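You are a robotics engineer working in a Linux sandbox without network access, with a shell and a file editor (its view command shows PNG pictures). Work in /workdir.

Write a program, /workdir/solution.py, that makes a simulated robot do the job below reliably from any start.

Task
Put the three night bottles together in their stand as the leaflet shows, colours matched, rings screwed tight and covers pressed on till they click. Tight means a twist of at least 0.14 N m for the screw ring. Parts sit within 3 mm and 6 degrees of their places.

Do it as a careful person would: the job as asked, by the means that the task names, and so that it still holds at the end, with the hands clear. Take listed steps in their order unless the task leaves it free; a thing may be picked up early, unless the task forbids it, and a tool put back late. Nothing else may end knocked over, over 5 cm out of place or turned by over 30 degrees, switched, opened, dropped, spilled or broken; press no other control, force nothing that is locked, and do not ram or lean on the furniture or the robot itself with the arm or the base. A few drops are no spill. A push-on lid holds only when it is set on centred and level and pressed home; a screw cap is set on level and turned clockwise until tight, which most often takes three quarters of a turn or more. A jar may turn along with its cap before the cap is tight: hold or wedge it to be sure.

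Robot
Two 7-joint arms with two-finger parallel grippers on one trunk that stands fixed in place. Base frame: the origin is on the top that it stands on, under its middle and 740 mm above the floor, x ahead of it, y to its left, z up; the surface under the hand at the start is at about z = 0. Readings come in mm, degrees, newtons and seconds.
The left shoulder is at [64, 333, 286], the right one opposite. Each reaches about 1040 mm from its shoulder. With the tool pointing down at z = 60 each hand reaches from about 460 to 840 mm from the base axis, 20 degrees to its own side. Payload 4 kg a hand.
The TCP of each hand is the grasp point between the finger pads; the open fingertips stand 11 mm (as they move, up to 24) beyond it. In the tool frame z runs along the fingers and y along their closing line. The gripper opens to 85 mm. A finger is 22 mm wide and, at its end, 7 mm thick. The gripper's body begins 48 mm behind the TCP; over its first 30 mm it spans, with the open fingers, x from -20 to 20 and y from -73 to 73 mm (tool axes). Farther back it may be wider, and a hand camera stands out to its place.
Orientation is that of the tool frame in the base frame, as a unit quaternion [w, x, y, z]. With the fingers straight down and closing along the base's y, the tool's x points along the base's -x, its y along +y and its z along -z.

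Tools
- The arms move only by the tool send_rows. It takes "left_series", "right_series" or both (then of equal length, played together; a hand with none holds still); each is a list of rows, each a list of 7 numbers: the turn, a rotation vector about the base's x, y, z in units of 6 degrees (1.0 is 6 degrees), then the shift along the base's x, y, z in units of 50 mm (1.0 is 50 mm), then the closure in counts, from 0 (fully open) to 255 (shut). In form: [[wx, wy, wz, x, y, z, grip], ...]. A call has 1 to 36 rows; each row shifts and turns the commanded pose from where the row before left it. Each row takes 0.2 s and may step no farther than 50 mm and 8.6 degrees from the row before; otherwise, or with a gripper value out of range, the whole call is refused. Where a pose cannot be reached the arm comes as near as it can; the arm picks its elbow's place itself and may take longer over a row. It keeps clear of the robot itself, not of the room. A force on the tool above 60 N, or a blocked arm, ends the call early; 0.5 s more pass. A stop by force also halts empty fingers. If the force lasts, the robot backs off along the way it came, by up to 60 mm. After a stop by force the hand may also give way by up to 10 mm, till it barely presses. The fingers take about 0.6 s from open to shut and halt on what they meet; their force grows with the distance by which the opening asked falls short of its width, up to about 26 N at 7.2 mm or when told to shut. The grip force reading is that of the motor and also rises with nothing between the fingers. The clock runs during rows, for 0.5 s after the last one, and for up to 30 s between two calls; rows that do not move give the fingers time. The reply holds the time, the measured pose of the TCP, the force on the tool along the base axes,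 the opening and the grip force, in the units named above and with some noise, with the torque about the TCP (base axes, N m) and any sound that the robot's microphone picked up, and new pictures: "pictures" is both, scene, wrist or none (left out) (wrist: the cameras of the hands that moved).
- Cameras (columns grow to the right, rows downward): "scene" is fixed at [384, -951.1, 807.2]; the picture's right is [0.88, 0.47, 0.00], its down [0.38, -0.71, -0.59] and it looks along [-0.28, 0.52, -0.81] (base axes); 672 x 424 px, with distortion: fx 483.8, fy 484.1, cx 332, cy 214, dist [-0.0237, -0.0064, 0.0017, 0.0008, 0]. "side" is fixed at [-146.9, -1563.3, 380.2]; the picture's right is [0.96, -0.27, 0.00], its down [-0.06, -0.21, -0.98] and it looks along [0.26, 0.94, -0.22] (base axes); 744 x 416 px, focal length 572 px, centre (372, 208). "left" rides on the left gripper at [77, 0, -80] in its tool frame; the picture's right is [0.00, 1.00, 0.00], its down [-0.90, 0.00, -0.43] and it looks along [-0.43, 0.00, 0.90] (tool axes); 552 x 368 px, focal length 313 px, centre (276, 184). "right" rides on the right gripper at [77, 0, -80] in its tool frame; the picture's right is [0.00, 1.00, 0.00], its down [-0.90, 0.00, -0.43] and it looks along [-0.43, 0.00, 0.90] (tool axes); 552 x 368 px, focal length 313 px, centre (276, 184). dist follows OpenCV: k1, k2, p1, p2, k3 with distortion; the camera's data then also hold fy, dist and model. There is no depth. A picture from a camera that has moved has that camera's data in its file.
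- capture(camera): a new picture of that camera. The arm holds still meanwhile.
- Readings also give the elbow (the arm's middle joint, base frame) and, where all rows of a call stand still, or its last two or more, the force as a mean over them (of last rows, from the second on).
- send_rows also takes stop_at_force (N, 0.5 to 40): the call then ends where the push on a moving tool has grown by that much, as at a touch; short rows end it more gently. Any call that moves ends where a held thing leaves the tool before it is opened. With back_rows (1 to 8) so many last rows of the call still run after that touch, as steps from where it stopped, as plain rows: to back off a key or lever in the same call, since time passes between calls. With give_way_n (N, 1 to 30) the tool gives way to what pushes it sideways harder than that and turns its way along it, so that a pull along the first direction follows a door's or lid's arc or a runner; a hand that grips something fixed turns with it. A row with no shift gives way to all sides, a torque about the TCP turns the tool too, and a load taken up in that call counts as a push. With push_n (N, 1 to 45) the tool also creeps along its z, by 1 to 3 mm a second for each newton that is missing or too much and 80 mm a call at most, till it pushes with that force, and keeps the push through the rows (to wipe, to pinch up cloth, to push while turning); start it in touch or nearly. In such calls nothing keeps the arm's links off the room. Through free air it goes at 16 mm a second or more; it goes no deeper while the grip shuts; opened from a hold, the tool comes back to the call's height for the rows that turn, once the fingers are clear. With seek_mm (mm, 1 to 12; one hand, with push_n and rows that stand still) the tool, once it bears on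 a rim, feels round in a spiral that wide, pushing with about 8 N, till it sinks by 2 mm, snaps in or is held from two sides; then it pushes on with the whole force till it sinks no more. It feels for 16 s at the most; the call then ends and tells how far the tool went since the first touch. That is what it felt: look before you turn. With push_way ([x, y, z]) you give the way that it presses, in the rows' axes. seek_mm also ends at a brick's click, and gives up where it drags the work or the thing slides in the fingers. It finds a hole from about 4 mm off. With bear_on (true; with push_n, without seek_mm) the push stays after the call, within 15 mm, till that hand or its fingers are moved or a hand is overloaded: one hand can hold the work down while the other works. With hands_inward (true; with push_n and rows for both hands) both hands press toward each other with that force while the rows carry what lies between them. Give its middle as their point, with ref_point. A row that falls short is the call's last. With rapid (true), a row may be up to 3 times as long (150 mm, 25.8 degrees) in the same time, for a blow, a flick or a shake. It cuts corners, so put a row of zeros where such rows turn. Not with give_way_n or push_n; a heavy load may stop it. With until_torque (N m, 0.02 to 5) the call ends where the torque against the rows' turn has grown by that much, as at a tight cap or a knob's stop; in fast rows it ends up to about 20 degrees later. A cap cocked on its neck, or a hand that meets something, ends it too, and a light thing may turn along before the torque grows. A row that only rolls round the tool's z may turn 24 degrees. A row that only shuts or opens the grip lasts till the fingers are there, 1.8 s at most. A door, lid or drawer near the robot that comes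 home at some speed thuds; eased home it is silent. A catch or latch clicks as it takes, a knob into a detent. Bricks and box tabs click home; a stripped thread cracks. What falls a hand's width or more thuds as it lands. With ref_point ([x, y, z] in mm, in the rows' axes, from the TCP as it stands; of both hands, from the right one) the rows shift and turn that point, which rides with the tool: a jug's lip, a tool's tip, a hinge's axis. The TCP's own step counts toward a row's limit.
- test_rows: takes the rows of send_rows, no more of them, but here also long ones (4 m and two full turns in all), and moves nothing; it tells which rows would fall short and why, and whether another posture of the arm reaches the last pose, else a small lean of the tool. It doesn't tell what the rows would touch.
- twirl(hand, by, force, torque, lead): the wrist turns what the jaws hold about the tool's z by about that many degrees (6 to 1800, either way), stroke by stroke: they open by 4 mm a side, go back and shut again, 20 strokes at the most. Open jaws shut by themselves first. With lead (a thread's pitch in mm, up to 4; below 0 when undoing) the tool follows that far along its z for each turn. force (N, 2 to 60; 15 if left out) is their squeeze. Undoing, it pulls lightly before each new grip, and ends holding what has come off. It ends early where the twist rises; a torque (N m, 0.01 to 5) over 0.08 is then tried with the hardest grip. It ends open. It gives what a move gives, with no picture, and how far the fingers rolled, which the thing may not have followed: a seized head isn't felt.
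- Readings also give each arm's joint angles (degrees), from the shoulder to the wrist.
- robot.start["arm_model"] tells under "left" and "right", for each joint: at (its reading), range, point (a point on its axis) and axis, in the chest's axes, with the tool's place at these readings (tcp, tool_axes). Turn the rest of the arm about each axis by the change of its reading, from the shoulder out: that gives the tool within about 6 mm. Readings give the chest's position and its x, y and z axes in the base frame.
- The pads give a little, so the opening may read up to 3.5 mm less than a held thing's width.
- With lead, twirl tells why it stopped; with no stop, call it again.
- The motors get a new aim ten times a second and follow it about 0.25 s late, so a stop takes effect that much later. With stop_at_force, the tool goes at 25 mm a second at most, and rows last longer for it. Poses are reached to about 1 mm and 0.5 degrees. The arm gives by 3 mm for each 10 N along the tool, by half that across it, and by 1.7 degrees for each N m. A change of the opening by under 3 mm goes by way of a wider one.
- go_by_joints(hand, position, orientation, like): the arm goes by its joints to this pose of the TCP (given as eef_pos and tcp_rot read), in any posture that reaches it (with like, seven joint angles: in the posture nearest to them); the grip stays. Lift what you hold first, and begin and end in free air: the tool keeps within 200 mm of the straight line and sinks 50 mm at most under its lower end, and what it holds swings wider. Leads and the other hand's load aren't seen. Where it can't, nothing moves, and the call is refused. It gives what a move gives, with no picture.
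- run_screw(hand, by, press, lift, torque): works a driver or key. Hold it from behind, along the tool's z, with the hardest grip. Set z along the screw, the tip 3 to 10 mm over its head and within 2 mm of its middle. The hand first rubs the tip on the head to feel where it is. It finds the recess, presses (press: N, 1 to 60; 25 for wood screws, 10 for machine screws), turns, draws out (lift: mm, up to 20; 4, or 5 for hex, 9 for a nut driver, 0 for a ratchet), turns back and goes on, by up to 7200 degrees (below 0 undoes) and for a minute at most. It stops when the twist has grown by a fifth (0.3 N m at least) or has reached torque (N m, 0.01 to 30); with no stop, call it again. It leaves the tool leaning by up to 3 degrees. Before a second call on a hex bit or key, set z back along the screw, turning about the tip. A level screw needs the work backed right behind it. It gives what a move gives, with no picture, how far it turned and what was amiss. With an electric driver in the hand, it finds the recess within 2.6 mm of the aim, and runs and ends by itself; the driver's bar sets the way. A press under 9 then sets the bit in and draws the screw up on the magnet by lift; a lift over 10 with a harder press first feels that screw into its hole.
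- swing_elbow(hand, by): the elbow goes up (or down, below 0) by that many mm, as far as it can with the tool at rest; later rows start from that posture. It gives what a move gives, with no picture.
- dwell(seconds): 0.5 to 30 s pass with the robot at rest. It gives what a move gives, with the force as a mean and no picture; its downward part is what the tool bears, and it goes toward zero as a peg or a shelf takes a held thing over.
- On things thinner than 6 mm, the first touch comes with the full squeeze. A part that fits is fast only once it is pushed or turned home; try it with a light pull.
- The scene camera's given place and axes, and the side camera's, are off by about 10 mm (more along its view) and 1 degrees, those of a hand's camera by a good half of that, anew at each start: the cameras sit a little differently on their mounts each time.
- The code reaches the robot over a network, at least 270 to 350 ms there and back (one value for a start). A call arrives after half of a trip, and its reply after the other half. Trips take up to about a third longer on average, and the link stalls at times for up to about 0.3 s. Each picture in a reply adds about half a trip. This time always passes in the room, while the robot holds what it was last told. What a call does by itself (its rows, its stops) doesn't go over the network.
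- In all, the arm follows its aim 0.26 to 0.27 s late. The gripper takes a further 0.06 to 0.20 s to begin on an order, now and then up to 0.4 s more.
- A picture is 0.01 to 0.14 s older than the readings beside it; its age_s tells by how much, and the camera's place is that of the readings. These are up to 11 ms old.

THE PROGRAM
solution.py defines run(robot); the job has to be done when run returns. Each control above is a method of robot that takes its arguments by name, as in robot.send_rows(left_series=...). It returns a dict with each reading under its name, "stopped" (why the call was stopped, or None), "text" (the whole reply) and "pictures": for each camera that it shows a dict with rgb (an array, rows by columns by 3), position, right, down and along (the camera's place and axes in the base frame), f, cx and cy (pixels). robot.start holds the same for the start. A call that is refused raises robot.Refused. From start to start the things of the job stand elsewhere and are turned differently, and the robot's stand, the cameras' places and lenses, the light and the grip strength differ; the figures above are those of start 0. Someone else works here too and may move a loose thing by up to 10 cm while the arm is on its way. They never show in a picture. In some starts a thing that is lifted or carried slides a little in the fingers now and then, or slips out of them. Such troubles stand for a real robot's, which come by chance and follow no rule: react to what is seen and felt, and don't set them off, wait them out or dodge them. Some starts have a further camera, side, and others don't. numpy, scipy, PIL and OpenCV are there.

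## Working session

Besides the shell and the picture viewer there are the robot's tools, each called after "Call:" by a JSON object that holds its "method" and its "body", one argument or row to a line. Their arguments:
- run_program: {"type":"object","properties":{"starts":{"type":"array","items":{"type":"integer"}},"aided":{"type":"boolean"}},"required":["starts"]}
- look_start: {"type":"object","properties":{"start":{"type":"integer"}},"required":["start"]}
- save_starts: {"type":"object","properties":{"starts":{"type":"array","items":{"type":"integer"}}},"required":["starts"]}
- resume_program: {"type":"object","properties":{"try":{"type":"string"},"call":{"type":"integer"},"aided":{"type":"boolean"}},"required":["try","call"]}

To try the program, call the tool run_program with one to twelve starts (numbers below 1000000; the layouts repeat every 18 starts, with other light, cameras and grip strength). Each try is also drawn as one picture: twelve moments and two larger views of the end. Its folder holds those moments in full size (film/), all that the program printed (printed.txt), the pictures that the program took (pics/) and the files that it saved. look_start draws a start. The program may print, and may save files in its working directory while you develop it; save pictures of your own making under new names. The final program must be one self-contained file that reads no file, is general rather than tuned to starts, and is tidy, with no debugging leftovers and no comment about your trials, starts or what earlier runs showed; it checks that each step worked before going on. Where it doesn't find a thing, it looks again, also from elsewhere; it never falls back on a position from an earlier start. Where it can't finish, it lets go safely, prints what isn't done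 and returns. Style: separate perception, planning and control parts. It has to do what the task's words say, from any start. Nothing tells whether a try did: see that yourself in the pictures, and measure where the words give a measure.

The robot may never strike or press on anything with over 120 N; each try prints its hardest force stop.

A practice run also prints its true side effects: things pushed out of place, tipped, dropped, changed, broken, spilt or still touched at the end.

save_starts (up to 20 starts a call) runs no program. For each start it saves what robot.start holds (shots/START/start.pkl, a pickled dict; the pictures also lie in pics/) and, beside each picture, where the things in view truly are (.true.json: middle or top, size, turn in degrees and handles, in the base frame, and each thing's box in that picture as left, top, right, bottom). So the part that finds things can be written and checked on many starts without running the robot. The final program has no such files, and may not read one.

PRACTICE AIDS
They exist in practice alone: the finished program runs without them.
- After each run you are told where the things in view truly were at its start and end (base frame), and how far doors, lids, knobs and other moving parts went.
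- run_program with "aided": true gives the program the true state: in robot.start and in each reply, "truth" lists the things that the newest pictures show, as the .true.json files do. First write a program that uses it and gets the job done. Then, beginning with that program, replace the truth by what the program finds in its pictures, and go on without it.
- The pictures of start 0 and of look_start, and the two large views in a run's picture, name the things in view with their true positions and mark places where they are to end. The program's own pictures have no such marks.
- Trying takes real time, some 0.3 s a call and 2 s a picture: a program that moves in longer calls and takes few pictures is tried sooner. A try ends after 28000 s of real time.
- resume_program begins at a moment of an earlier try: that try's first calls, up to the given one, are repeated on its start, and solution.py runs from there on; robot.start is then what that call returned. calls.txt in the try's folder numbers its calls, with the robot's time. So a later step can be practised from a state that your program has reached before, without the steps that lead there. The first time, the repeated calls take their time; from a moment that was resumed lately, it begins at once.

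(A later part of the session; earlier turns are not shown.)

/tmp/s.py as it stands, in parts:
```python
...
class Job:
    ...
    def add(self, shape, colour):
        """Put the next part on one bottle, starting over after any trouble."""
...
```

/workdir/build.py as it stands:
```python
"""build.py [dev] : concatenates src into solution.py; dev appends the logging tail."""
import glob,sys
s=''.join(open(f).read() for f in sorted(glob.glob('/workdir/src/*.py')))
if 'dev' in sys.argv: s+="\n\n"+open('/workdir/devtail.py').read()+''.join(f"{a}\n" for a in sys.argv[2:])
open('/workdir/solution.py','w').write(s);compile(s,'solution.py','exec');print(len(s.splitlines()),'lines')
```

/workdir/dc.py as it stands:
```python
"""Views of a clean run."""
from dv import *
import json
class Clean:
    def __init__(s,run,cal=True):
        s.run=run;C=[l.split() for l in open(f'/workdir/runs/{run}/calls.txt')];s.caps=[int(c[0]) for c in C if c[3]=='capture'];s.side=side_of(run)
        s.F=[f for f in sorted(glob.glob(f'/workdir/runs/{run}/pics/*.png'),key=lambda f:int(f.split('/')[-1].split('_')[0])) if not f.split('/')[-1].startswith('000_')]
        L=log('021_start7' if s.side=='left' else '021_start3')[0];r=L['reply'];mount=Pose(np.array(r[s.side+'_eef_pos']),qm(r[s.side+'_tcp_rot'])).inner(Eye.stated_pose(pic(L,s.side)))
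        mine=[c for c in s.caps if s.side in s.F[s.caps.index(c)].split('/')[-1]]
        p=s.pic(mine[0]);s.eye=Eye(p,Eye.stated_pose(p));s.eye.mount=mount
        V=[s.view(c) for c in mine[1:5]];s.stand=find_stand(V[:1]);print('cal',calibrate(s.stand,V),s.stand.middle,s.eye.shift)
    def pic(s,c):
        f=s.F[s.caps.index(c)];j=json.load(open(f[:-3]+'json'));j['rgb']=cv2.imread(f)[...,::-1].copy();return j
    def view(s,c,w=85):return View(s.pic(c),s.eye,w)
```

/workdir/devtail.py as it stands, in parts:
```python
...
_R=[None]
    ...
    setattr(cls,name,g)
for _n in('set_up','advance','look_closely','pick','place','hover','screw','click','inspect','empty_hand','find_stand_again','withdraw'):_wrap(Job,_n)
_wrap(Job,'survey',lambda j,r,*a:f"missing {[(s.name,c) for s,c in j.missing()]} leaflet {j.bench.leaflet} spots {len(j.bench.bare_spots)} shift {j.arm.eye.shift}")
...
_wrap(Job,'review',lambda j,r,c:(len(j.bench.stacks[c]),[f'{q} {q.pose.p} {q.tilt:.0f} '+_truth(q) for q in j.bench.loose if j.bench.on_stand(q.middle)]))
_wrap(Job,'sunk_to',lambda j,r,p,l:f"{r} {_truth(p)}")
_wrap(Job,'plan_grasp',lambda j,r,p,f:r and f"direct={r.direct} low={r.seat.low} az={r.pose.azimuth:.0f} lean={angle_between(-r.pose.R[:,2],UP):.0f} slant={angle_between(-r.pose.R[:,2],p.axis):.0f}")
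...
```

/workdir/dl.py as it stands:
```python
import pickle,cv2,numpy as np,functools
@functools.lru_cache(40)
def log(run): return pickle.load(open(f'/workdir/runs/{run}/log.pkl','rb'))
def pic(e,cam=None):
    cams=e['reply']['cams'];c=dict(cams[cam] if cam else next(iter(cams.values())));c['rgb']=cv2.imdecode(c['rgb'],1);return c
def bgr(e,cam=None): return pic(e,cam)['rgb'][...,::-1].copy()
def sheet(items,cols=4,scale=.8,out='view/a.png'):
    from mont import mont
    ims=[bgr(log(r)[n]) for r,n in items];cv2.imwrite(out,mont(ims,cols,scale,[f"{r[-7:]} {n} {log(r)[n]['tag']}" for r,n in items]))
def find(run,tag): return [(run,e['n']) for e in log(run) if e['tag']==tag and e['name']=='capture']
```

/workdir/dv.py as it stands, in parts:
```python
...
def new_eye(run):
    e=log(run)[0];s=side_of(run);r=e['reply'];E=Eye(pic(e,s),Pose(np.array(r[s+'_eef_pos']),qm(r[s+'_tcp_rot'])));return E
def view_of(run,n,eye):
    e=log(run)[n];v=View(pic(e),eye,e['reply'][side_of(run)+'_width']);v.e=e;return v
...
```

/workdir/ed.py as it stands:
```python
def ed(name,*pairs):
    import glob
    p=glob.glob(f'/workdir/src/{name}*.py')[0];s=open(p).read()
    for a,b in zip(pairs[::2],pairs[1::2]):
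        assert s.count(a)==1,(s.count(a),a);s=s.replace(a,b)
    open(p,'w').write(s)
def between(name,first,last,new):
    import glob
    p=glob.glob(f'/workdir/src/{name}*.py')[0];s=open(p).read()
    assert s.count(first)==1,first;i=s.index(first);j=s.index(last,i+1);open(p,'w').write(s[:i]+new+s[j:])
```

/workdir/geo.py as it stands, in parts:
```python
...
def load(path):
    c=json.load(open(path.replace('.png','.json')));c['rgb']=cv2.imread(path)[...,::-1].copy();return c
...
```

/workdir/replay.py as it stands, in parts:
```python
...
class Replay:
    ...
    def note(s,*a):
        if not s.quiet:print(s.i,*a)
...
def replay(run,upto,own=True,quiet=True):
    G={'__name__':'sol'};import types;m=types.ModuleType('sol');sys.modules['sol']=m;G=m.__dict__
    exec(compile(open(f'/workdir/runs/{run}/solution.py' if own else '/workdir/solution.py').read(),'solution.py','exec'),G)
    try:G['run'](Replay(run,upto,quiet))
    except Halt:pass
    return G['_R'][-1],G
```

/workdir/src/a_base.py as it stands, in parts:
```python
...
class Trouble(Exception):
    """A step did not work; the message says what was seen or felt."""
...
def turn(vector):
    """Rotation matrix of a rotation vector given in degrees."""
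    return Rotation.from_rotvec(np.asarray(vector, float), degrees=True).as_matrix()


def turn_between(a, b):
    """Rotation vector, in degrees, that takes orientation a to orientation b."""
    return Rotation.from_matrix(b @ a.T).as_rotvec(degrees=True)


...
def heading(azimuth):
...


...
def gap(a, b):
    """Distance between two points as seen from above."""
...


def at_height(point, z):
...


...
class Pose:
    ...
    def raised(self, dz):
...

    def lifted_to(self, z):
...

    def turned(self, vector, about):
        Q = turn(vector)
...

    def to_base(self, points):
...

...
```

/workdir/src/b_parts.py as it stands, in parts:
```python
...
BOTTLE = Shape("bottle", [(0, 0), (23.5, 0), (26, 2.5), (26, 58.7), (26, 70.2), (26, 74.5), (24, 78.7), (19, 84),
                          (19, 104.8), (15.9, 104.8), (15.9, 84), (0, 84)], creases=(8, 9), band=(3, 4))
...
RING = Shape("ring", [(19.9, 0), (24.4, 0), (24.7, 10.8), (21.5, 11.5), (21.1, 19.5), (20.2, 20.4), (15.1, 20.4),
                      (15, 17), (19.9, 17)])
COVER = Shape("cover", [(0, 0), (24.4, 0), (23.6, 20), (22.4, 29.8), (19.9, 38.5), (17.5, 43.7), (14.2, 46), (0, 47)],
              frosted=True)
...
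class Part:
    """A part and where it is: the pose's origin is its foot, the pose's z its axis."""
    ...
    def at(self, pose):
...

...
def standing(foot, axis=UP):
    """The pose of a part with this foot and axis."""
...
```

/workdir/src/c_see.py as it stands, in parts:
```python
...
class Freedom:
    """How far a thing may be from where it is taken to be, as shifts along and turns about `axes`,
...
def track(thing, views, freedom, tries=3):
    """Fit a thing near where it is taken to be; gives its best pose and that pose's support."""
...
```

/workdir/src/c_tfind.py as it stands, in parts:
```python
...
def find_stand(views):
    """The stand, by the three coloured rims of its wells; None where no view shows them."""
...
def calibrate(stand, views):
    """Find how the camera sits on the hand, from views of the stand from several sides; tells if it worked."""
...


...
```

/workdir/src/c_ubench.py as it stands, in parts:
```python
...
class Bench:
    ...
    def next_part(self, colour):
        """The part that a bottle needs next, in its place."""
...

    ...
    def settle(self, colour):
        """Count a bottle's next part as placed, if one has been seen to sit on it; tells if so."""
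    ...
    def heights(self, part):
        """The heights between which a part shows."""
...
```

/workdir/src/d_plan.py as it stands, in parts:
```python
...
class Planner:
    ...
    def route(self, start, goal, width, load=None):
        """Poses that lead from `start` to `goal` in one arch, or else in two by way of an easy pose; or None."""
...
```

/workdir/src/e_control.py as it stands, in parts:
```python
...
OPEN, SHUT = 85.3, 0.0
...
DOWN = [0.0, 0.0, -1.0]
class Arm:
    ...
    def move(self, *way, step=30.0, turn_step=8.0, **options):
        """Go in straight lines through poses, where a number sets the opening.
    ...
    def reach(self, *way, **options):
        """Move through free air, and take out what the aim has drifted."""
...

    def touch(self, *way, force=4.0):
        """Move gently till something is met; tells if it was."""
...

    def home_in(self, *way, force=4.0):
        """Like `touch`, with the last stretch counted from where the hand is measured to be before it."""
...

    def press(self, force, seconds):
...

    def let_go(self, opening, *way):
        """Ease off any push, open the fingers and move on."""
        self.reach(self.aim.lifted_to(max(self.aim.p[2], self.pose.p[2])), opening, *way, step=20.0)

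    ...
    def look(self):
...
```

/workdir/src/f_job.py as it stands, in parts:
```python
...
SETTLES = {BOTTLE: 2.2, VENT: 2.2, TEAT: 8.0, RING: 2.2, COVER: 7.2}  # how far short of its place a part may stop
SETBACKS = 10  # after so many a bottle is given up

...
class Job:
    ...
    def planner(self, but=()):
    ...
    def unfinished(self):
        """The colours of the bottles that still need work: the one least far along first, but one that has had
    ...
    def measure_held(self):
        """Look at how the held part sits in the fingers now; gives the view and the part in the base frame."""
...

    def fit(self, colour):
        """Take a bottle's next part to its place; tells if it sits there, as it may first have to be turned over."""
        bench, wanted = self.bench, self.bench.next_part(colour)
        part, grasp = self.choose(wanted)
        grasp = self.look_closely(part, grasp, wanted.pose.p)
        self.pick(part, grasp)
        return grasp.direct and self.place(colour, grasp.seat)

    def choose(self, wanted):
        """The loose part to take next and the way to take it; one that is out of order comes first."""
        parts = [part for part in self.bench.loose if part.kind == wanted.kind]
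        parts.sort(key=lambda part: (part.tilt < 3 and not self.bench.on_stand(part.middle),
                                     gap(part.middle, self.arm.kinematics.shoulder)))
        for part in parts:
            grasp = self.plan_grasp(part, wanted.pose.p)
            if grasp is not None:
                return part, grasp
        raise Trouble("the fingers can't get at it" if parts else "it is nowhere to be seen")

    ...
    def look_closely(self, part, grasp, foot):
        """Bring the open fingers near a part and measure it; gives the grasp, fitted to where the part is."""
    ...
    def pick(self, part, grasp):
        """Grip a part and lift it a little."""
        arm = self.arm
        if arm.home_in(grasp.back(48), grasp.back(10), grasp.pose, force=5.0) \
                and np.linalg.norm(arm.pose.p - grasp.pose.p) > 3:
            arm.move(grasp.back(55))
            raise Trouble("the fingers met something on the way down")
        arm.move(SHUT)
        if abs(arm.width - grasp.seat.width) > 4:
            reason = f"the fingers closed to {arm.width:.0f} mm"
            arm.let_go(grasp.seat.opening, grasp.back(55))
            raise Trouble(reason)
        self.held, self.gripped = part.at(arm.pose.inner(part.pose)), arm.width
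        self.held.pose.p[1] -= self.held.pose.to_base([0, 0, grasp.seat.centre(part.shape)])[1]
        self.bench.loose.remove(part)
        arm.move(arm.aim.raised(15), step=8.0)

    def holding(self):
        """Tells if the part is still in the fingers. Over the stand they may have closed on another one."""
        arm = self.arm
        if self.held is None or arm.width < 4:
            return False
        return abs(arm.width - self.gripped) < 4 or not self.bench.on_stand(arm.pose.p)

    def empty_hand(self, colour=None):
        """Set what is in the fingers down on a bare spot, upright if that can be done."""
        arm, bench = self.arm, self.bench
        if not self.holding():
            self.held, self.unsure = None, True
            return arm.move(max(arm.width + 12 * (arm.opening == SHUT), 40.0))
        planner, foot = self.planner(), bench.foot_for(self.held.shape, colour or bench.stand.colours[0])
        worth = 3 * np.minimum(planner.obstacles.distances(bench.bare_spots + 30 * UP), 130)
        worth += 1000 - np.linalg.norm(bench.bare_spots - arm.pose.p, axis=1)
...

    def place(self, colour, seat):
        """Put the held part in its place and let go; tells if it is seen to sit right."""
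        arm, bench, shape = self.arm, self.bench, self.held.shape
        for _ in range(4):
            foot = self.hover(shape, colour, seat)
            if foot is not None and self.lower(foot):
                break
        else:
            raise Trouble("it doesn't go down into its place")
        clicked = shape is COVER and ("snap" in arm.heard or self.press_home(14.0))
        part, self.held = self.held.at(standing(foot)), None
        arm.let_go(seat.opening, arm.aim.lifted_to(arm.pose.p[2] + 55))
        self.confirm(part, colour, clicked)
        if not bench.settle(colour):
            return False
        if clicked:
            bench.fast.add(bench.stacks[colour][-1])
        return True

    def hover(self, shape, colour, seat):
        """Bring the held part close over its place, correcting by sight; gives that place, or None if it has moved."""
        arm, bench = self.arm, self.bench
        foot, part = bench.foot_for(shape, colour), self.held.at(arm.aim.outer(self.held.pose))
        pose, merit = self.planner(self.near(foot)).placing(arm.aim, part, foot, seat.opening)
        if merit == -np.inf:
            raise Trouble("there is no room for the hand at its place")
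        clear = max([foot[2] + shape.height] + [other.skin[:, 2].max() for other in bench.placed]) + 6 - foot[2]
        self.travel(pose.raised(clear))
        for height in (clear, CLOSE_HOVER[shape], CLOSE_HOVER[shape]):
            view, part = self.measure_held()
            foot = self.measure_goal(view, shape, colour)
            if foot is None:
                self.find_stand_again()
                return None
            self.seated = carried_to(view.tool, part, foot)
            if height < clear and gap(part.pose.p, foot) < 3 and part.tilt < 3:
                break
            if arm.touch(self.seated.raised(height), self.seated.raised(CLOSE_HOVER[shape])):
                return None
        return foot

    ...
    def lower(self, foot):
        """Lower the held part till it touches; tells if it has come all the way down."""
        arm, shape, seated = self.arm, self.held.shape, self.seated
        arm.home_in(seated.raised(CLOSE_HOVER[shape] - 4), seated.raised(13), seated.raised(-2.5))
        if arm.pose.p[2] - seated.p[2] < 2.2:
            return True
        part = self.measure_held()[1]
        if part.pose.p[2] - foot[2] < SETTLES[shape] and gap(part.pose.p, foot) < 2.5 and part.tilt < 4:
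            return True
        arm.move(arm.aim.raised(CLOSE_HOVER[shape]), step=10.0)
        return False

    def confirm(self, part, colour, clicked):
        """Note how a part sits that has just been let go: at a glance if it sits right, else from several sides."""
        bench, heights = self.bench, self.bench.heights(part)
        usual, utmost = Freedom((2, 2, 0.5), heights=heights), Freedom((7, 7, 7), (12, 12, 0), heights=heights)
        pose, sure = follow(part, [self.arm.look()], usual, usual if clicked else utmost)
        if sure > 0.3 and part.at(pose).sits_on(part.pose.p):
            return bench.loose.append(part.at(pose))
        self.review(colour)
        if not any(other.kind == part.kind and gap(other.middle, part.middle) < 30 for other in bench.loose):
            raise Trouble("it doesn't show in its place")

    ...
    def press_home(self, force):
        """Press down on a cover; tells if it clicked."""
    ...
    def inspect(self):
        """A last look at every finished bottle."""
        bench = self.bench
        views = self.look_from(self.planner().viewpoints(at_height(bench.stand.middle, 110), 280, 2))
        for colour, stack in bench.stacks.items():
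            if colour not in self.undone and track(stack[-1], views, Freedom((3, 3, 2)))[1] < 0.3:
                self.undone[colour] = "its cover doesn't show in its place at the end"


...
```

View /workdir/view/a.png

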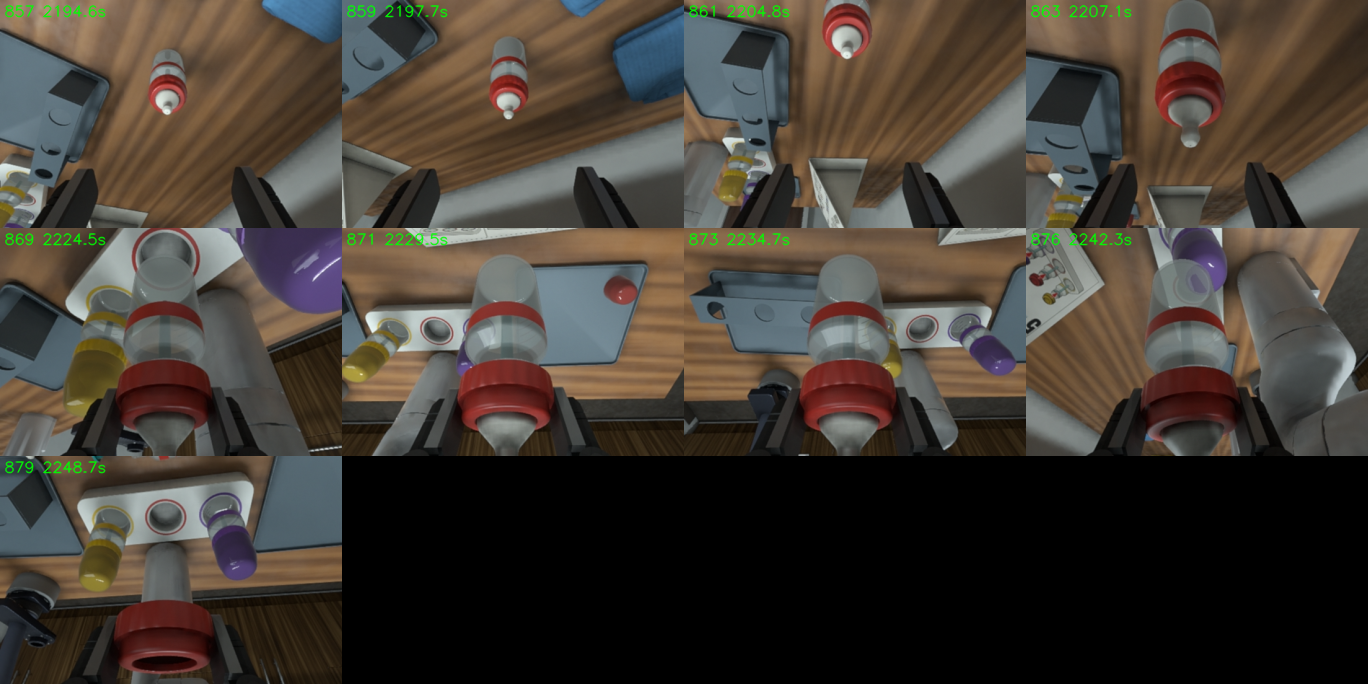

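```bash
cd /workdir; cat > exp_ring.py <<'E'
_su=Job.set_up
def set_up(j):
    _su(j);j.undone={c:'skipped' for c in j.bench.stand.colours[1:]}
Job.set_up=set_up
_lower=Job.lower
def _z(name,foot):
    T=[t for t in _R[0].last.get('truth',[]) if t['name']==name and gap(t['centre'],foot)<20]
    return T and (np.round(np.array(T[0]['centre'])-at_height(foot,0),1).tolist(),T[0]['tilt'])
def lower(j,foot):
    if j.held.shape is not RING:return _lower(j,foot)
    arm,s=j.arm,j.seated;rng=np.random.default_rng(int(abs(foot[0]*100)));N=_R[0].note
    for k in range(14):
        off=rng.uniform(.6,1.7)*heading(rng.uniform(0,360));t=Pose(s.p+off,s.R)
        arm.reach(t.raised(24),step=10.);arm.home_in(t.raised(20),t.raised(13),t.raised(-2.5));dz=arm.pose.p[2]-s.p[2];arm.look();a=_z('screw ring',foot);b=_z('night bottle',foot);msg=f"EXP dz={dz:.1f} ring={a} bottle={b}"
        if dz>2.2 and k%3:
            p=arm.aim;arm.move(p.turned([0,0,8],foot),p.turned([0,0,-4],foot),p,p,turn_step=4.,push_n=8.,push_way=DOWN);arm.look();msg+=f" wiggle dz={arm.pose.p[2]-s.p[2]:.1f} {_z('screw ring',foot)}"
        arm.move(arm.aim.lifted_to(arm.pose.p[2]+12),step=6.);arm.look();b=_z('night bottle',foot);N(msg,'lift',b and b[0][2],arm.force[2])
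        if b and b[0][2]>64:
            arm.move(arm.aim.raised(-10),step=6.);p=arm.aim;arm.move(p.turned([0,0,24],foot).raised(2),p.turned([0,0,24],foot).raised(12),step=4.);arm.look();b=_z('night bottle',foot);N('EXP undo lift',b and b[0][2])
            if b and b[0][2]>64:
                arm.touch(arm.aim.raised(-16));return True
    arm.reach(s.raised(24),step=10.);return _lower(j,foot)
Job.lower=lower
E
python3 build.py dev "$(cat exp_ring.py)"
```

```text
1999 lines
```

Call:
{"method": "run_program", "body": {
  "starts": [1,2,3,4],
  "aided": true
}}

```text
start 1: the program ran to its end; ended at 365 s after 163 calls; force stops 0; side effects: none; picture: runs/023_start1/film.png
truly, at the start (base frame, mm): bottle stand middle [182.0, -341.0, 16.0], turned -89.0 degrees; night bottle middle [156.0, -42.0, 57.0], turned -93.0 degrees; vent tube middle [252.0, 28.0, 55.0], turned -93.0 degrees; silicone teat middle [110.0, -557.0, 23.0], turned -88.0 degrees; night bottle middle [151.0, -118.0, 57.0], turned -93.0 degrees; vent tube middle [247.0, -48.0, 55.0], turned -93.0 degrees; silicone teat middle [112.0, -633.0, 23.0], turned -88.0 degrees; night bottle middle [160.0, 33.0, 57.0], turned -93.0 degrees; vent tube middle [243.0, -124.0, 55.0], turned -93.0 degrees; silicone teat middle [114.0, -709.0, 23.0], turned -88.0 degrees; screw ring middle [189.0, -706.0, 14.0], turned 92.0 degrees; teat cover middle [262.0, -628.0, 28.0], turned 92.0 degrees; screw ring middle [185.0, -555.0, 14.0], turned 92.0 degrees; teat cover middle [264.0, -704.0, 28.0], turned 92.0 degrees; screw ring middle [187.0, -631.0, 14.0], turned 92.0 degrees; teat cover middle [260.0, -552.0, 28.0], turned 92.0 degrees
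truly, at the end (base frame, mm): bottle stand middle [182.0, -340.0, 16.0], turned -89.0 degrees; night bottle middle [180.0, -252.0, 61.0], turned -116.0 degrees; vent tube middle [252.0, 28.0, 55.0], turned -93.0 degrees; silicone teat middle [179.0, -252.0, 135.0], turned 41.0 degrees; night bottle middle [151.0, -118.0, 57.0], turned -93.0 degrees; vent tube middle [247.0, -48.0, 55.0], turned -93.0 degrees; silicone teat middle [112.0, -633.0, 23.0], turned -88.0 degrees; night bottle middle [160.0, 34.0, 57.0], turned -93.0 degrees; vent tube middle [179.0, -252.0, 82.0], turned -91.0 degrees; silicone teat middle [114.0, -709.0, 23.0], turned -88.0 degrees; screw ring middle [180.0, -252.0, 112.0], turned 89.0 degrees; teat cover middle [180.0, -252.0, 137.0], turned -179.0 degrees; screw ring middle [184.0, -555.0, 14.0], turned 92.0 degrees; teat cover middle [264.0, -704.0, 28.0], turned 92.0 degrees; screw ring middle [187.0, -631.0, 14.0], turned 92.0 degrees; teat cover middle [259.0, -552.0, 28.0], turned 92.0 degrees
Not done: the red bottle, as skipped.
Not done: the purple bottle, as skipped.
sim 365 calls 164 real 509 MB 274

start 2: the program ran to its end; ended at 337 s after 154 calls; force stops 0; side effects: none; picture: runs/023_start2/film.png
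truly, at the start (base frame, mm): bottle stand middle [191.0, -341.0, 16.0], turned -100.0 degrees; night bottle middle [173.0, -49.0, 57.0], turned -89.0 degrees; vent tube middle [263.0, 28.0, 55.0], turned -89.0 degrees; silicone teat middle [126.0, -553.0, 23.0], turned -89.0 degrees; night bottle middle [174.0, -125.0, 57.0], turned -89.0 degrees; vent tube middle [265.0, -48.0, 55.0], turned -89.0 degrees; silicone teat middle [128.0, -629.0, 23.0], turned -89.0 degrees; night bottle middle [171.0, 27.0, 57.0], turned -89.0 degrees; vent tube middle [266.0, -124.0, 55.0], turned -89.0 degrees; silicone teat middle [130.0, -705.0, 23.0], turned -89.0 degrees; screw ring middle [205.0, -704.0, 14.0], turned 91.0 degrees; teat cover middle [278.0, -626.0, 28.0], turned 91.0 degrees; screw ring middle [201.0, -552.0, 14.0], turned 91.0 degrees; teat cover middle [280.0, -702.0, 28.0], turned 91.0 degrees; screw ring middle [203.0, -628.0, 14.0], turned 91.0 degrees; teat cover middle [276.0, -550.0, 28.0], turned 91.0 degrees
truly, at the end (base frame, mm): bottle stand middle [190.0, -340.0, 16.0], turned -100.0 degrees; night bottle middle [205.0, -254.0, 61.0], turned -107.0 degrees; vent tube middle [264.0, 28.0, 55.0], turned -89.0 degrees; silicone teat middle [204.0, -254.0, 135.0], turned 29.0 degrees; night bottle middle [174.0, -125.0, 57.0], turned -89.0 degrees; vent tube middle [265.0, -48.0, 55.0], turned -89.0 degrees; silicone teat middle [128.0, -629.0, 23.0], turned -89.0 degrees; night bottle middle [172.0, 27.0, 57.0], turned -89.0 degrees; vent tube middle [204.0, -254.0, 82.0], turned -80.0 degrees; silicone teat middle [130.0, -705.0, 23.0], turned -89.0 degrees; screw ring middle [205.0, -254.0, 112.0], turned 87.0 degrees; teat cover middle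 [205.0, -254.0, 137.0], turned 175.0 degrees; screw ring middle [202.0, -552.0, 14.0], turned 91.0 degrees; teat cover middle [280.0, -702.0, 28.0], turned 91.0 degrees; screw ring middle [203.0, -628.0, 14.0], turned 91.0 degrees; teat cover middle [277.0, -550.0, 28.0], turned 91.0 degrees
Not done: the red bottle, as skipped.
Not done: the purple bottle, as skipped.
sim 337 calls 155 real 473 MB 273

start 3: the program ran to its end; ended at 335 s after 144 calls; force stops 0; side effects: none; picture: runs/023_start3/film.png
truly, at the start (base frame, mm): bottle stand middle [171.0, -335.0, 16.0], turned -89.0 degrees; night bottle middle [155.0, -19.0, 57.0], turned -76.0 degrees; vent tube middle [225.0, 77.0, 55.0], turned -76.0 degrees; silicone teat middle [70.0, -568.0, 23.0], turned -87.0 degrees; night bottle middle [173.0, -93.0, 57.0], turned -76.0 degrees; vent tube middle [244.0, 3.0, 55.0], turned -76.0 degrees; silicone teat middle [74.0, -644.0, 23.0], turned -87.0 degrees; night bottle middle [136.0, 55.0, 57.0], turned -76.0 degrees; vent tube middle [263.0, -70.0, 55.0], turned -76.0 degrees; silicone teat middle [79.0, -720.0, 23.0], turned -87.0 degrees; screw ring middle [153.0, -715.0, 14.0], turned 93.0 degrees; teat cover middle [224.0, -635.0, 28.0], turned 93.0 degrees; screw ring middle [145.0, -563.0, 14.0], turned 93.0 degrees; teat cover middle [228.0, -711.0, 28.0], turned 93.0 degrees; screw ring middle [149.0, -639.0, 14.0], turned 93.0 degrees; teat cover middle [220.0, -559.0, 28.0], turned 93.0 degrees
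truly, at the end (base frame, mm): bottle stand middle [171.0, -335.0, 16.0], turned -89.0 degrees; night bottle middle [170.0, -246.0, 61.0], turned -97.0 degrees; vent tube middle [225.0, 77.0, 55.0], turned -76.0 degrees; silicone teat middle [170.0, -246.0, 135.0], turned 53.0 degrees; night bottle middle [173.0, -93.0, 57.0], turned -76.0 degrees; vent tube middle [244.0, 3.0, 55.0], turned -76.0 degrees; silicone teat middle [74.0, -644.0, 23.0], turned -87.0 degrees; night bottle middle [136.0, 55.0, 57.0], turned -76.0 degrees; vent tube middle [170.0, -246.0, 82.0], turned -79.0 degrees; silicone teat middle [79.0, -719.0, 23.0], turned -87.0 degrees; screw ring middle [170.0, -246.0, 112.0], turned 174.0 degrees; teat cover middle [170.0, -246.0, 137.0], turned -171.0 degrees; screw ring middle [145.0, -563.0, 14.0], turned 93.0 degrees; teat cover middle [228.0, -711.0, 28.0], turned 93.0 degrees; screw ring middle [149.0, -639.0, 14.0], turned 93.0 degrees; teat cover middle [220.0, -559.0, 28.0], turned 93.0 degrees
Not done: the red bottle, as skipped.
Not done: the purple bottle, as skipped.
sim 335 calls 145 real 468 MB 274

start 4: the program ran to its end; ended at 406 s after 176 calls; force stops 0; side effects: none; picture: runs/023_start4/film.png
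truly, at the start (base frame, mm): bottle stand middle [189.0, -344.0, 16.0], turned -82.0 degrees; night bottle middle [167.0, -46.0, 57.0], turned -76.0 degrees; vent tube middle [239.0, 50.0, 55.0], turned -76.0 degrees; silicone teat middle [103.0, -550.0, 23.0], turned -91.0 degrees; night bottle middle [185.0, -120.0, 57.0], turned -76.0 degrees; vent tube middle [257.0, -24.0, 55.0], turned -76.0 degrees; silicone teat middle [101.0, -626.0, 23.0], turned -91.0 degrees; night bottle middle [149.0, 28.0, 57.0], turned -76.0 degrees; vent tube middle [274.0, -98.0, 55.0], turned -76.0 degrees; silicone teat middle [100.0, -702.0, 23.0], turned -91.0 degrees; screw ring middle [175.0, -704.0, 14.0], turned 89.0 degrees; teat cover middle [251.0, -629.0, 28.0], turned 89.0 degrees; screw ring middle [177.0, -552.0, 14.0], turned 89.0 degrees; teat cover middle [250.0, -705.0, 28.0], turned 89.0 degrees; screw ring middle [176.0, -628.0, 14.0], turned 89.0 degrees; teat cover middle [252.0, -553.0, 28.0], turned 89.0 degrees
truly, at the end (base frame, mm): bottle stand middle [189.0, -344.0, 16.0], turned -82.0 degrees; night bottle middle [177.0, -257.0, 61.0], turned -80.0 degrees; vent tube middle [239.0, 50.0, 55.0], turned -76.0 degrees; silicone teat middle [177.0, -256.0, 135.0], turned 32.0 degrees; night bottle middle [185.0, -120.0, 57.0], turned -76.0 degrees; vent tube middle [257.0, -24.0, 55.0], turned -76.0 degrees; silicone teat middle [102.0, -626.0, 23.0], turned -91.0 degrees; night bottle middle [149.0, 28.0, 57.0], turned -76.0 degrees; vent tube middle [177.0, -256.0, 82.0], turned -80.0 degrees; silicone teat middle [100.0, -702.0, 23.0], turned -91.0 degrees; screw ring middle [177.0, -257.0, 112.0], turned 86.0 degrees; teat cover middle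 [177.0, -257.0, 137.0], turned 179.0 degrees; screw ring middle [178.0, -552.0, 14.0], turned 89.0 degrees; teat cover middle [250.0, -705.0, 28.0], turned 89.0 degrees; screw ring middle [176.0, -628.0, 14.0], turned 89.0 degrees; teat cover middle [253.0, -553.0, 28.0], turned 89.0 degrees
Setback with the bottle for the yellow well: it is no longer where it was.
Not done: the red bottle, as skipped.
Not done: the purple bottle, as skipped.
sim 406 calls 177 real 537 MB 278
```

```bash
cd /workdir; grep -h "EXP\|TROUBLE\|sunk_to" runs/023_*/trace.txt | sed -e 's/   # EXP //; s/, /,/g' | cut -c1-170
```

```text
dz=0.8 ring=([0.2,-0.2,117.0],0) bottle=([0.2,-0.2,61.0],0) lift 71.0 -0.6
undo lift 74.0
141 pic sunk_to
   # sunk_to True err=[-0.6  0.9  0.3] tilt=0.0/0
dz=11.7 ring=([1.8,-2.0,129.0],1) bottle=([-0.2,1.0,60.0],0) lift 60.0 -0.4
dz=0.6 ring=([-0.2,-0.0,117.0],1) bottle=([-1.2,1.0,61.0],1) lift 72.0 -0.4
undo lift 75.0
132 pic sunk_to
   # sunk_to True err=[ 0.7 -0.6  0.3] tilt=0.0/0
dz=0.4 ring=([-0.5,-2.3,117.0],0) bottle=([-0.5,-1.3,61.0],0) lift 73.0 -1.5
undo lift 75.0
122 pic sunk_to
   # sunk_to True err=[-0.4  1.1  0.3] tilt=0.0/0
   # TROUBLE look_closely it is no longer where it was
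dz=11.6 ring=([-0.9,-1.2,129.0],5) bottle=([0.1,0.8,61.0],0) lift 61.0 0.4
dz=4.1 ring=([-0.9,0.8,121.0],4) bottle=([0.1,0.8,61.0],0) wiggle dz=0.1 ([0.1,0.8,117.0],0) lift 73.0 -0.7
undo lift 75.0
154 pic sunk_to
   # sunk_to True err=[ 0.9 -0.6  0.4] tilt=0.0/0
```

```bash
cd /workdir; cat > t_x.py <<'E'
from dc import *
import replay
R=Clean('022_start19')
for c,rp in((398,[182.16,-340.85,110.73]),(401,[182.64,-339.97,160.13])):
    v=R.view(c,48);v.held=Part(RING,'red',standing(rp))
    for dz in (0,-4):
        z=rp[2]-98.6+dz;p=Part(BOTTLE,'red',standing([*rp[:2],z]));ps,s=track(p,[v],Freedom((2,2,2),heights=(z+25,z+90)),3);print(c,dz,ps.p,round(s,2),'ring-bottle',rp[2]-ps.p[2])
for run in ['023_start%d'%k for k in(1,2,3,4)]:
    L=log(run);caps=[e['n'] for e in L if e['name']=='capture' and e['tag']=='place'];j,G=replay.replay(run,caps[-1]-1 if 0 else [e['n'] for e in L if e['tag']=='hover'][-1]-1) if 0 else (None,None)
    eye=new_eye(run);cal=[e['n'] for e in L if e['name']=='capture' and e['tag']=='set_up' and 'right' in e['reply']['cams']][1:5]
    V=[view_of(run,n,eye) for n in cal];st=find_stand(V[:1]);calibrate(st,V)
    for n in caps:
        T=L[n]['reply']['truth'];ring=[t for t in T if t['name']=='screw ring' and t['centre'][2]>100];b=[t for t in T if t['name']=='night bottle' and ring and gap(t['centre'],ring[0]['centre'])<10]
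        if not b or ring[0]['centre'][2]<124 or L[n]['reply']['right_width']>52:continue
        v=view_of(run,n,eye);v.held=Part(RING,'yellow',standing(np.array(ring[0]['centre'])-[0,0,10.2]));bo=Part(BOTTLE,'yellow',standing(at_height(b[0]['centre'],8)))
        print(run,n,ring[0]['centre'][2],b[0]['centre'][2],[round(track(bo.at(bo.pose.raised(dz)),[v],Freedom((2,2,1.5),heights=(33+dz,98+dz)),1)[1],2) for dz in(0,12)])
E
python3 t_x.py | sed 's/np.float64//g'
```

```text
cal True [ 182.74 -340.79   32.  ] [ 2.37 -6.54 13.36]
398 0 [ 182.07 -340.86   12.41] 0.71 ring-bottle 98.32306273163154
398 -4 [ 181.96 -340.86   12.25] 0.71 ring-bottle 98.48489581108328
401 0 [ 182.18 -339.65   61.76] 0.71 ring-bottle 98.37098373894963
401 -4 [ 181.92 -339.6    61.41] 0.72 ring-bottle 98.72496610759359
023_start1 113 127.0 71.0 [(0.63), (0.74)]
023_start1 116 130.0 74.0 [(0.16), (0.76)]
023_start2 96 129.0 60.0 [(0.74), (0.14)]
023_start2 98 142.0 60.0 [(0.72), (0.14)]
023_start2 104 129.0 72.0 [(0.13), (0.74)]
023_start2 107 132.0 75.0 [(0.1), (0.74)]
023_start3 94 129.0 73.0 [(0.12), (0.79)]
023_start3 97 131.0 75.0 [(0.11), (0.79)]
023_start4 116 129.0 61.0 [(0.64), (0.1)]
023_start4 118 139.0 61.0 [(0.64), (0.29)]
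023_start4 126 129.0 73.0 [(0.09), (0.73)]
023_start4 129 131.0 75.0 [(0.08), (0.7)]
```

```bash
cd /workdir; python3 - <<'E'
from ed import *
between('f_','''    def fit(self, colour):''','''    def choose(self, wanted):''','''    def fit(self, colour):
        """Take a bottle's next part to its place; tells if it sits there, as it may first have to be turned over."""
        wanted = self.bench.next_part(colour)
        part, grasp = self.choose(wanted)
        foot = wanted.pose.p
        grasp = self.look_closely(part, grasp, foot)
        self.pick(part, grasp)
        if self.lift_free(colour):
            if not grasp.direct:
                return False
            foot = self.place(colour, grasp.seat)
        return self.release(colour, foot, grasp.seat)

''')
ed('f_','''        """Grip a part and lift it a little."""
''','''        """Close the fingers on a part."""
''','''        self.bench.loose.remove(part)
        arm.move(arm.aim.raised(15), step=8.0)
''','''        self.bench.loose.remove(part)

    def lift_free(self, colour):
        """Lift the held part a little and tell if it has come free. A ring or a cover that has caught on
        its bottle takes the bottle along; both are then set down again."""
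        arm, before, stack = self.arm, self.arm.pose, self.bench.stacks[colour]
        arm.move(arm.aim.lifted_to(before.p[2] + LIFT), step=8.0)
        if self.held.shape not in (RING, COVER) or gap(before.to_base(self.held.pose.p), stack[0].pose.p) > 10:
            return True
        view = self.measure_held()[0]
        fits = [track(stack[0].at(stack[0].pose.raised(dz)), [view],
                      Freedom((2, 2, 2), heights=np.add(self.bench.heights(stack[0]), dz)), 1) for dz in (0, LIFT)]
        if max(fits, key=lambda fit: fit[1])[0].p[2] < stack[0].pose.p[2] + LIFT / 2:
            return True
        arm.touch(before.raised(-2))
        arm.press(8.0, 1.0)
        return False
''','''SETBACKS = 10 ''','''LIFT = 13.0  # a bottle that is lifted by this much is still in its well
SETBACKS = 10 ''')
between('f_','''    def place(self, colour, seat):''','''    def hover(self''','''    def place(self, colour, seat):
        """Bring the held part down into its place; gives where its foot is."""
        for _ in range(5):
            foot = self.hover(self.held.shape, colour, seat)
            if foot is not None and (self.lower(foot) or not self.lift_free(colour)):
                return foot
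        raise Trouble("it doesn't go down into its place")

    def release(self, colour, foot, seat):
        """Let go of the held part in its place, a cover after pressing it on; tells if it is seen to sit right."""
        arm, bench = self.arm, self.bench
        clicked = self.held.shape is COVER and ("snap" in arm.heard or self.press_home(14.0))
        part, self.held = self.held.at(standing(foot)), None
        arm.let_go(seat.opening, arm.aim.lifted_to(arm.pose.p[2] + 55))
        self.confirm(part, colour, clicked)
        if not bench.settle(colour):
            return False
        if clicked:
            bench.fast.add(bench.stacks[colour][-1])
        return True

''')
between('f_','''        if arm.pose.p[2] - seated.p[2] < 2.2:''','''    def confirm(self''','''        if shape is RING and 2.2 < arm.pose.p[2] - seated.p[2] < 10.5:
            arm.wiggle(foot, 8.0)
        if arm.pose.p[2] - seated.p[2] < 2.2:
            return True
        part = self.measure_held()[1]
        return part.pose.p[2] - foot[2] < SETTLES[shape] and gap(part.pose.p, foot) < 2.5 and part.tilt < 4

''')
ed('e_','''    def let_go(self''','''    def wiggle(self, about, force):
        """Turn to and fro about an upright axis while pressing down."""
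        way = [self.aim.turned([0, 0, angle], about) for angle in (8, -4, 0, 0)]
        self.move(*way, turn_step=4.0, push_n=force, push_way=DOWN)

    def let_go(self''')
ed('f_','''        """A last look at every finished bottle."""
        bench = self.bench
''','''        """A last look at every finished bottle."""
        bench = self.bench
        if self.held:
            self.empty_hand()
''')
E
grep -n "def hover" -A24 src/f_job.py
```

```text
402:    def hover(self, shape, colour, seat):
403-        """Bring the held part close over its place, correcting by sight; gives that place, or None if it has moved."""
404-        arm, bench = self.arm, self.bench
405-        foot, part = bench.foot_for(shape, colour), self.held.at(arm.aim.outer(self.held.pose))
406-        pose, merit = self.planner(self.near(foot)).placing(arm.aim, part, foot, seat.opening)
407-        if merit == -np.inf:
408-            raise Trouble("there is no room for the hand at its place")
409-        clear = max([foot[2] + shape.height] + [other.skin[:, 2].max() for other in bench.placed]) + 6 - foot[2]
410-        self.travel(pose.raised(clear))
411-        for height in (clear, CLOSE_HOVER[shape], CLOSE_HOVER[shape]):
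412-            view, part = self.measure_held()
413-            foot = self.measure_goal(view, shape, colour)
414-            if foot is None:
415-                self.find_stand_again()
416-                return None
417-            self.seated = carried_to(view.tool, part, foot)
418-            if height < clear and gap(part.pose.p, foot) < 3 and part.tilt < 3:
419-                break
420-            if arm.touch(self.seated.raised(height), self.seated.raised(CLOSE_HOVER[shape])):
421-                return None
422-        return foot
423-
424-    def find_stand_again(self):
425-        y = self.bench.stand.middle[1]
426-        if not self.bench.find_stand(self.look_from([survey_pose(y + offset) for offset in (-150, 150)])):
```

```bash
cd /workdir; cat > inject.py <<'E'
def _drop(j,what):
    a=j.arm;_R[0].note('INJECT drop',what,j.held,a.pose.p);print('INJECT',what[:3],a.pose.p);a.move(a.width+14,a.width+14);a.move(SHUT);raise Trouble('the held thing left the tool')
_travel=Job.travel;_lower=Job.lower;_advance=Job.advance
def _due(j,kind):
    if j.held is None:return None
    for i,f in enumerate(PLAN):
        if f[0]==kind and f[1]==j.held.shape.name and f[2]==sum(p.shape is j.held.shape for p in j.bench.placed):return PLAN.pop(i)
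def travel(j,goal,opening=None):
    f=_R[0].tag=='hover' and _due(j,'carry')
    if f:
        way=[j.arm.aim]+j.planner().route(j.arm.aim,goal,j.arm.width,j.held.skin);d=np.cumsum([0]+[np.linalg.norm(a.p-b.p) for a,b in zip(way,way[1:])]);t=f[3]*d[-1];i=int(np.searchsorted(d,t));u=(t-d[i-1])/(d[i]-d[i-1])
        j.arm.move(*way[1:i],Pose(way[i-1].p*(1-u)+way[i].p*u,turn(u*turn_between(way[i-1].R,way[i].R))@way[i-1].R),step=28.);_drop(j,f)
    _travel(j,goal,opening)
def lower(j,foot):
    f=_due(j,'hover')
    if f:j.arm.move(Pose(j.arm.aim.p+[f[3],0,0],j.arm.aim.R));_drop(j,f)
    f=_due(j,'askew')
    if f:
        _R[0].note('INJECT',f);j.seated=Pose(j.seated.p+[0,f[3],0],j.seated.R);j.arm.touch(j.seated.raised(20),j.seated.raised(-2.5));return True
    return _lower(j,foot)
def advance(j,c):
    if time.time()-_R[0].t0>CAP:j.undone={c:'time cap' for c in j.unfinished()};return
    _advance(j,c)
Job.travel,Job.lower,Job.advance=travel,lower,advance
PLAN,CAP=[],3600
_run=run
def run(robot):
    global PLAN
    import pickle,glob
    for f in glob.glob('/workdir/shots/*/start.pkl'):
        if np.allclose(pickle.load(open(f,'rb'))['pictures']['scene']['position'],robot.start['pictures']['scene']['position']):PLAN=list(PLANS.get(int(f.split('/')[-2]),[]))
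    _run(robot)
E
sed -i "s/^_wrap(Job,'sunk_to'/_wrap(Job,'lift_free',lambda j,r,c:r)\n_wrap(Job,'sunk_to'/; s/'pick','place',/'pick','place','release',/" devtail.py
python3 build.py dev "$(cat inject.py)" "PLANS={3:[('carry','teat',0,.55),('carry','ring',1,.6)],4:[('carry','ring',0,.75),('carry','cover',2,.5)],6:[('carry','bottle',1,.5),('carry','teat',2,.8)],11:[('carry','vent',1,.7),('carry','cover',0,.85)],12:[('carry','bottle',2,.85),('hover','ring',1,4.)],13:[('carry','vent',0,.4),('hover','teat',1,5.)],7:[('carry','teat',1,.35),('carry','ring',2,.9)],14:[('hover','vent',2,6.),('carry','cover',1,.3)]}"
```

```text
2039 lines
```

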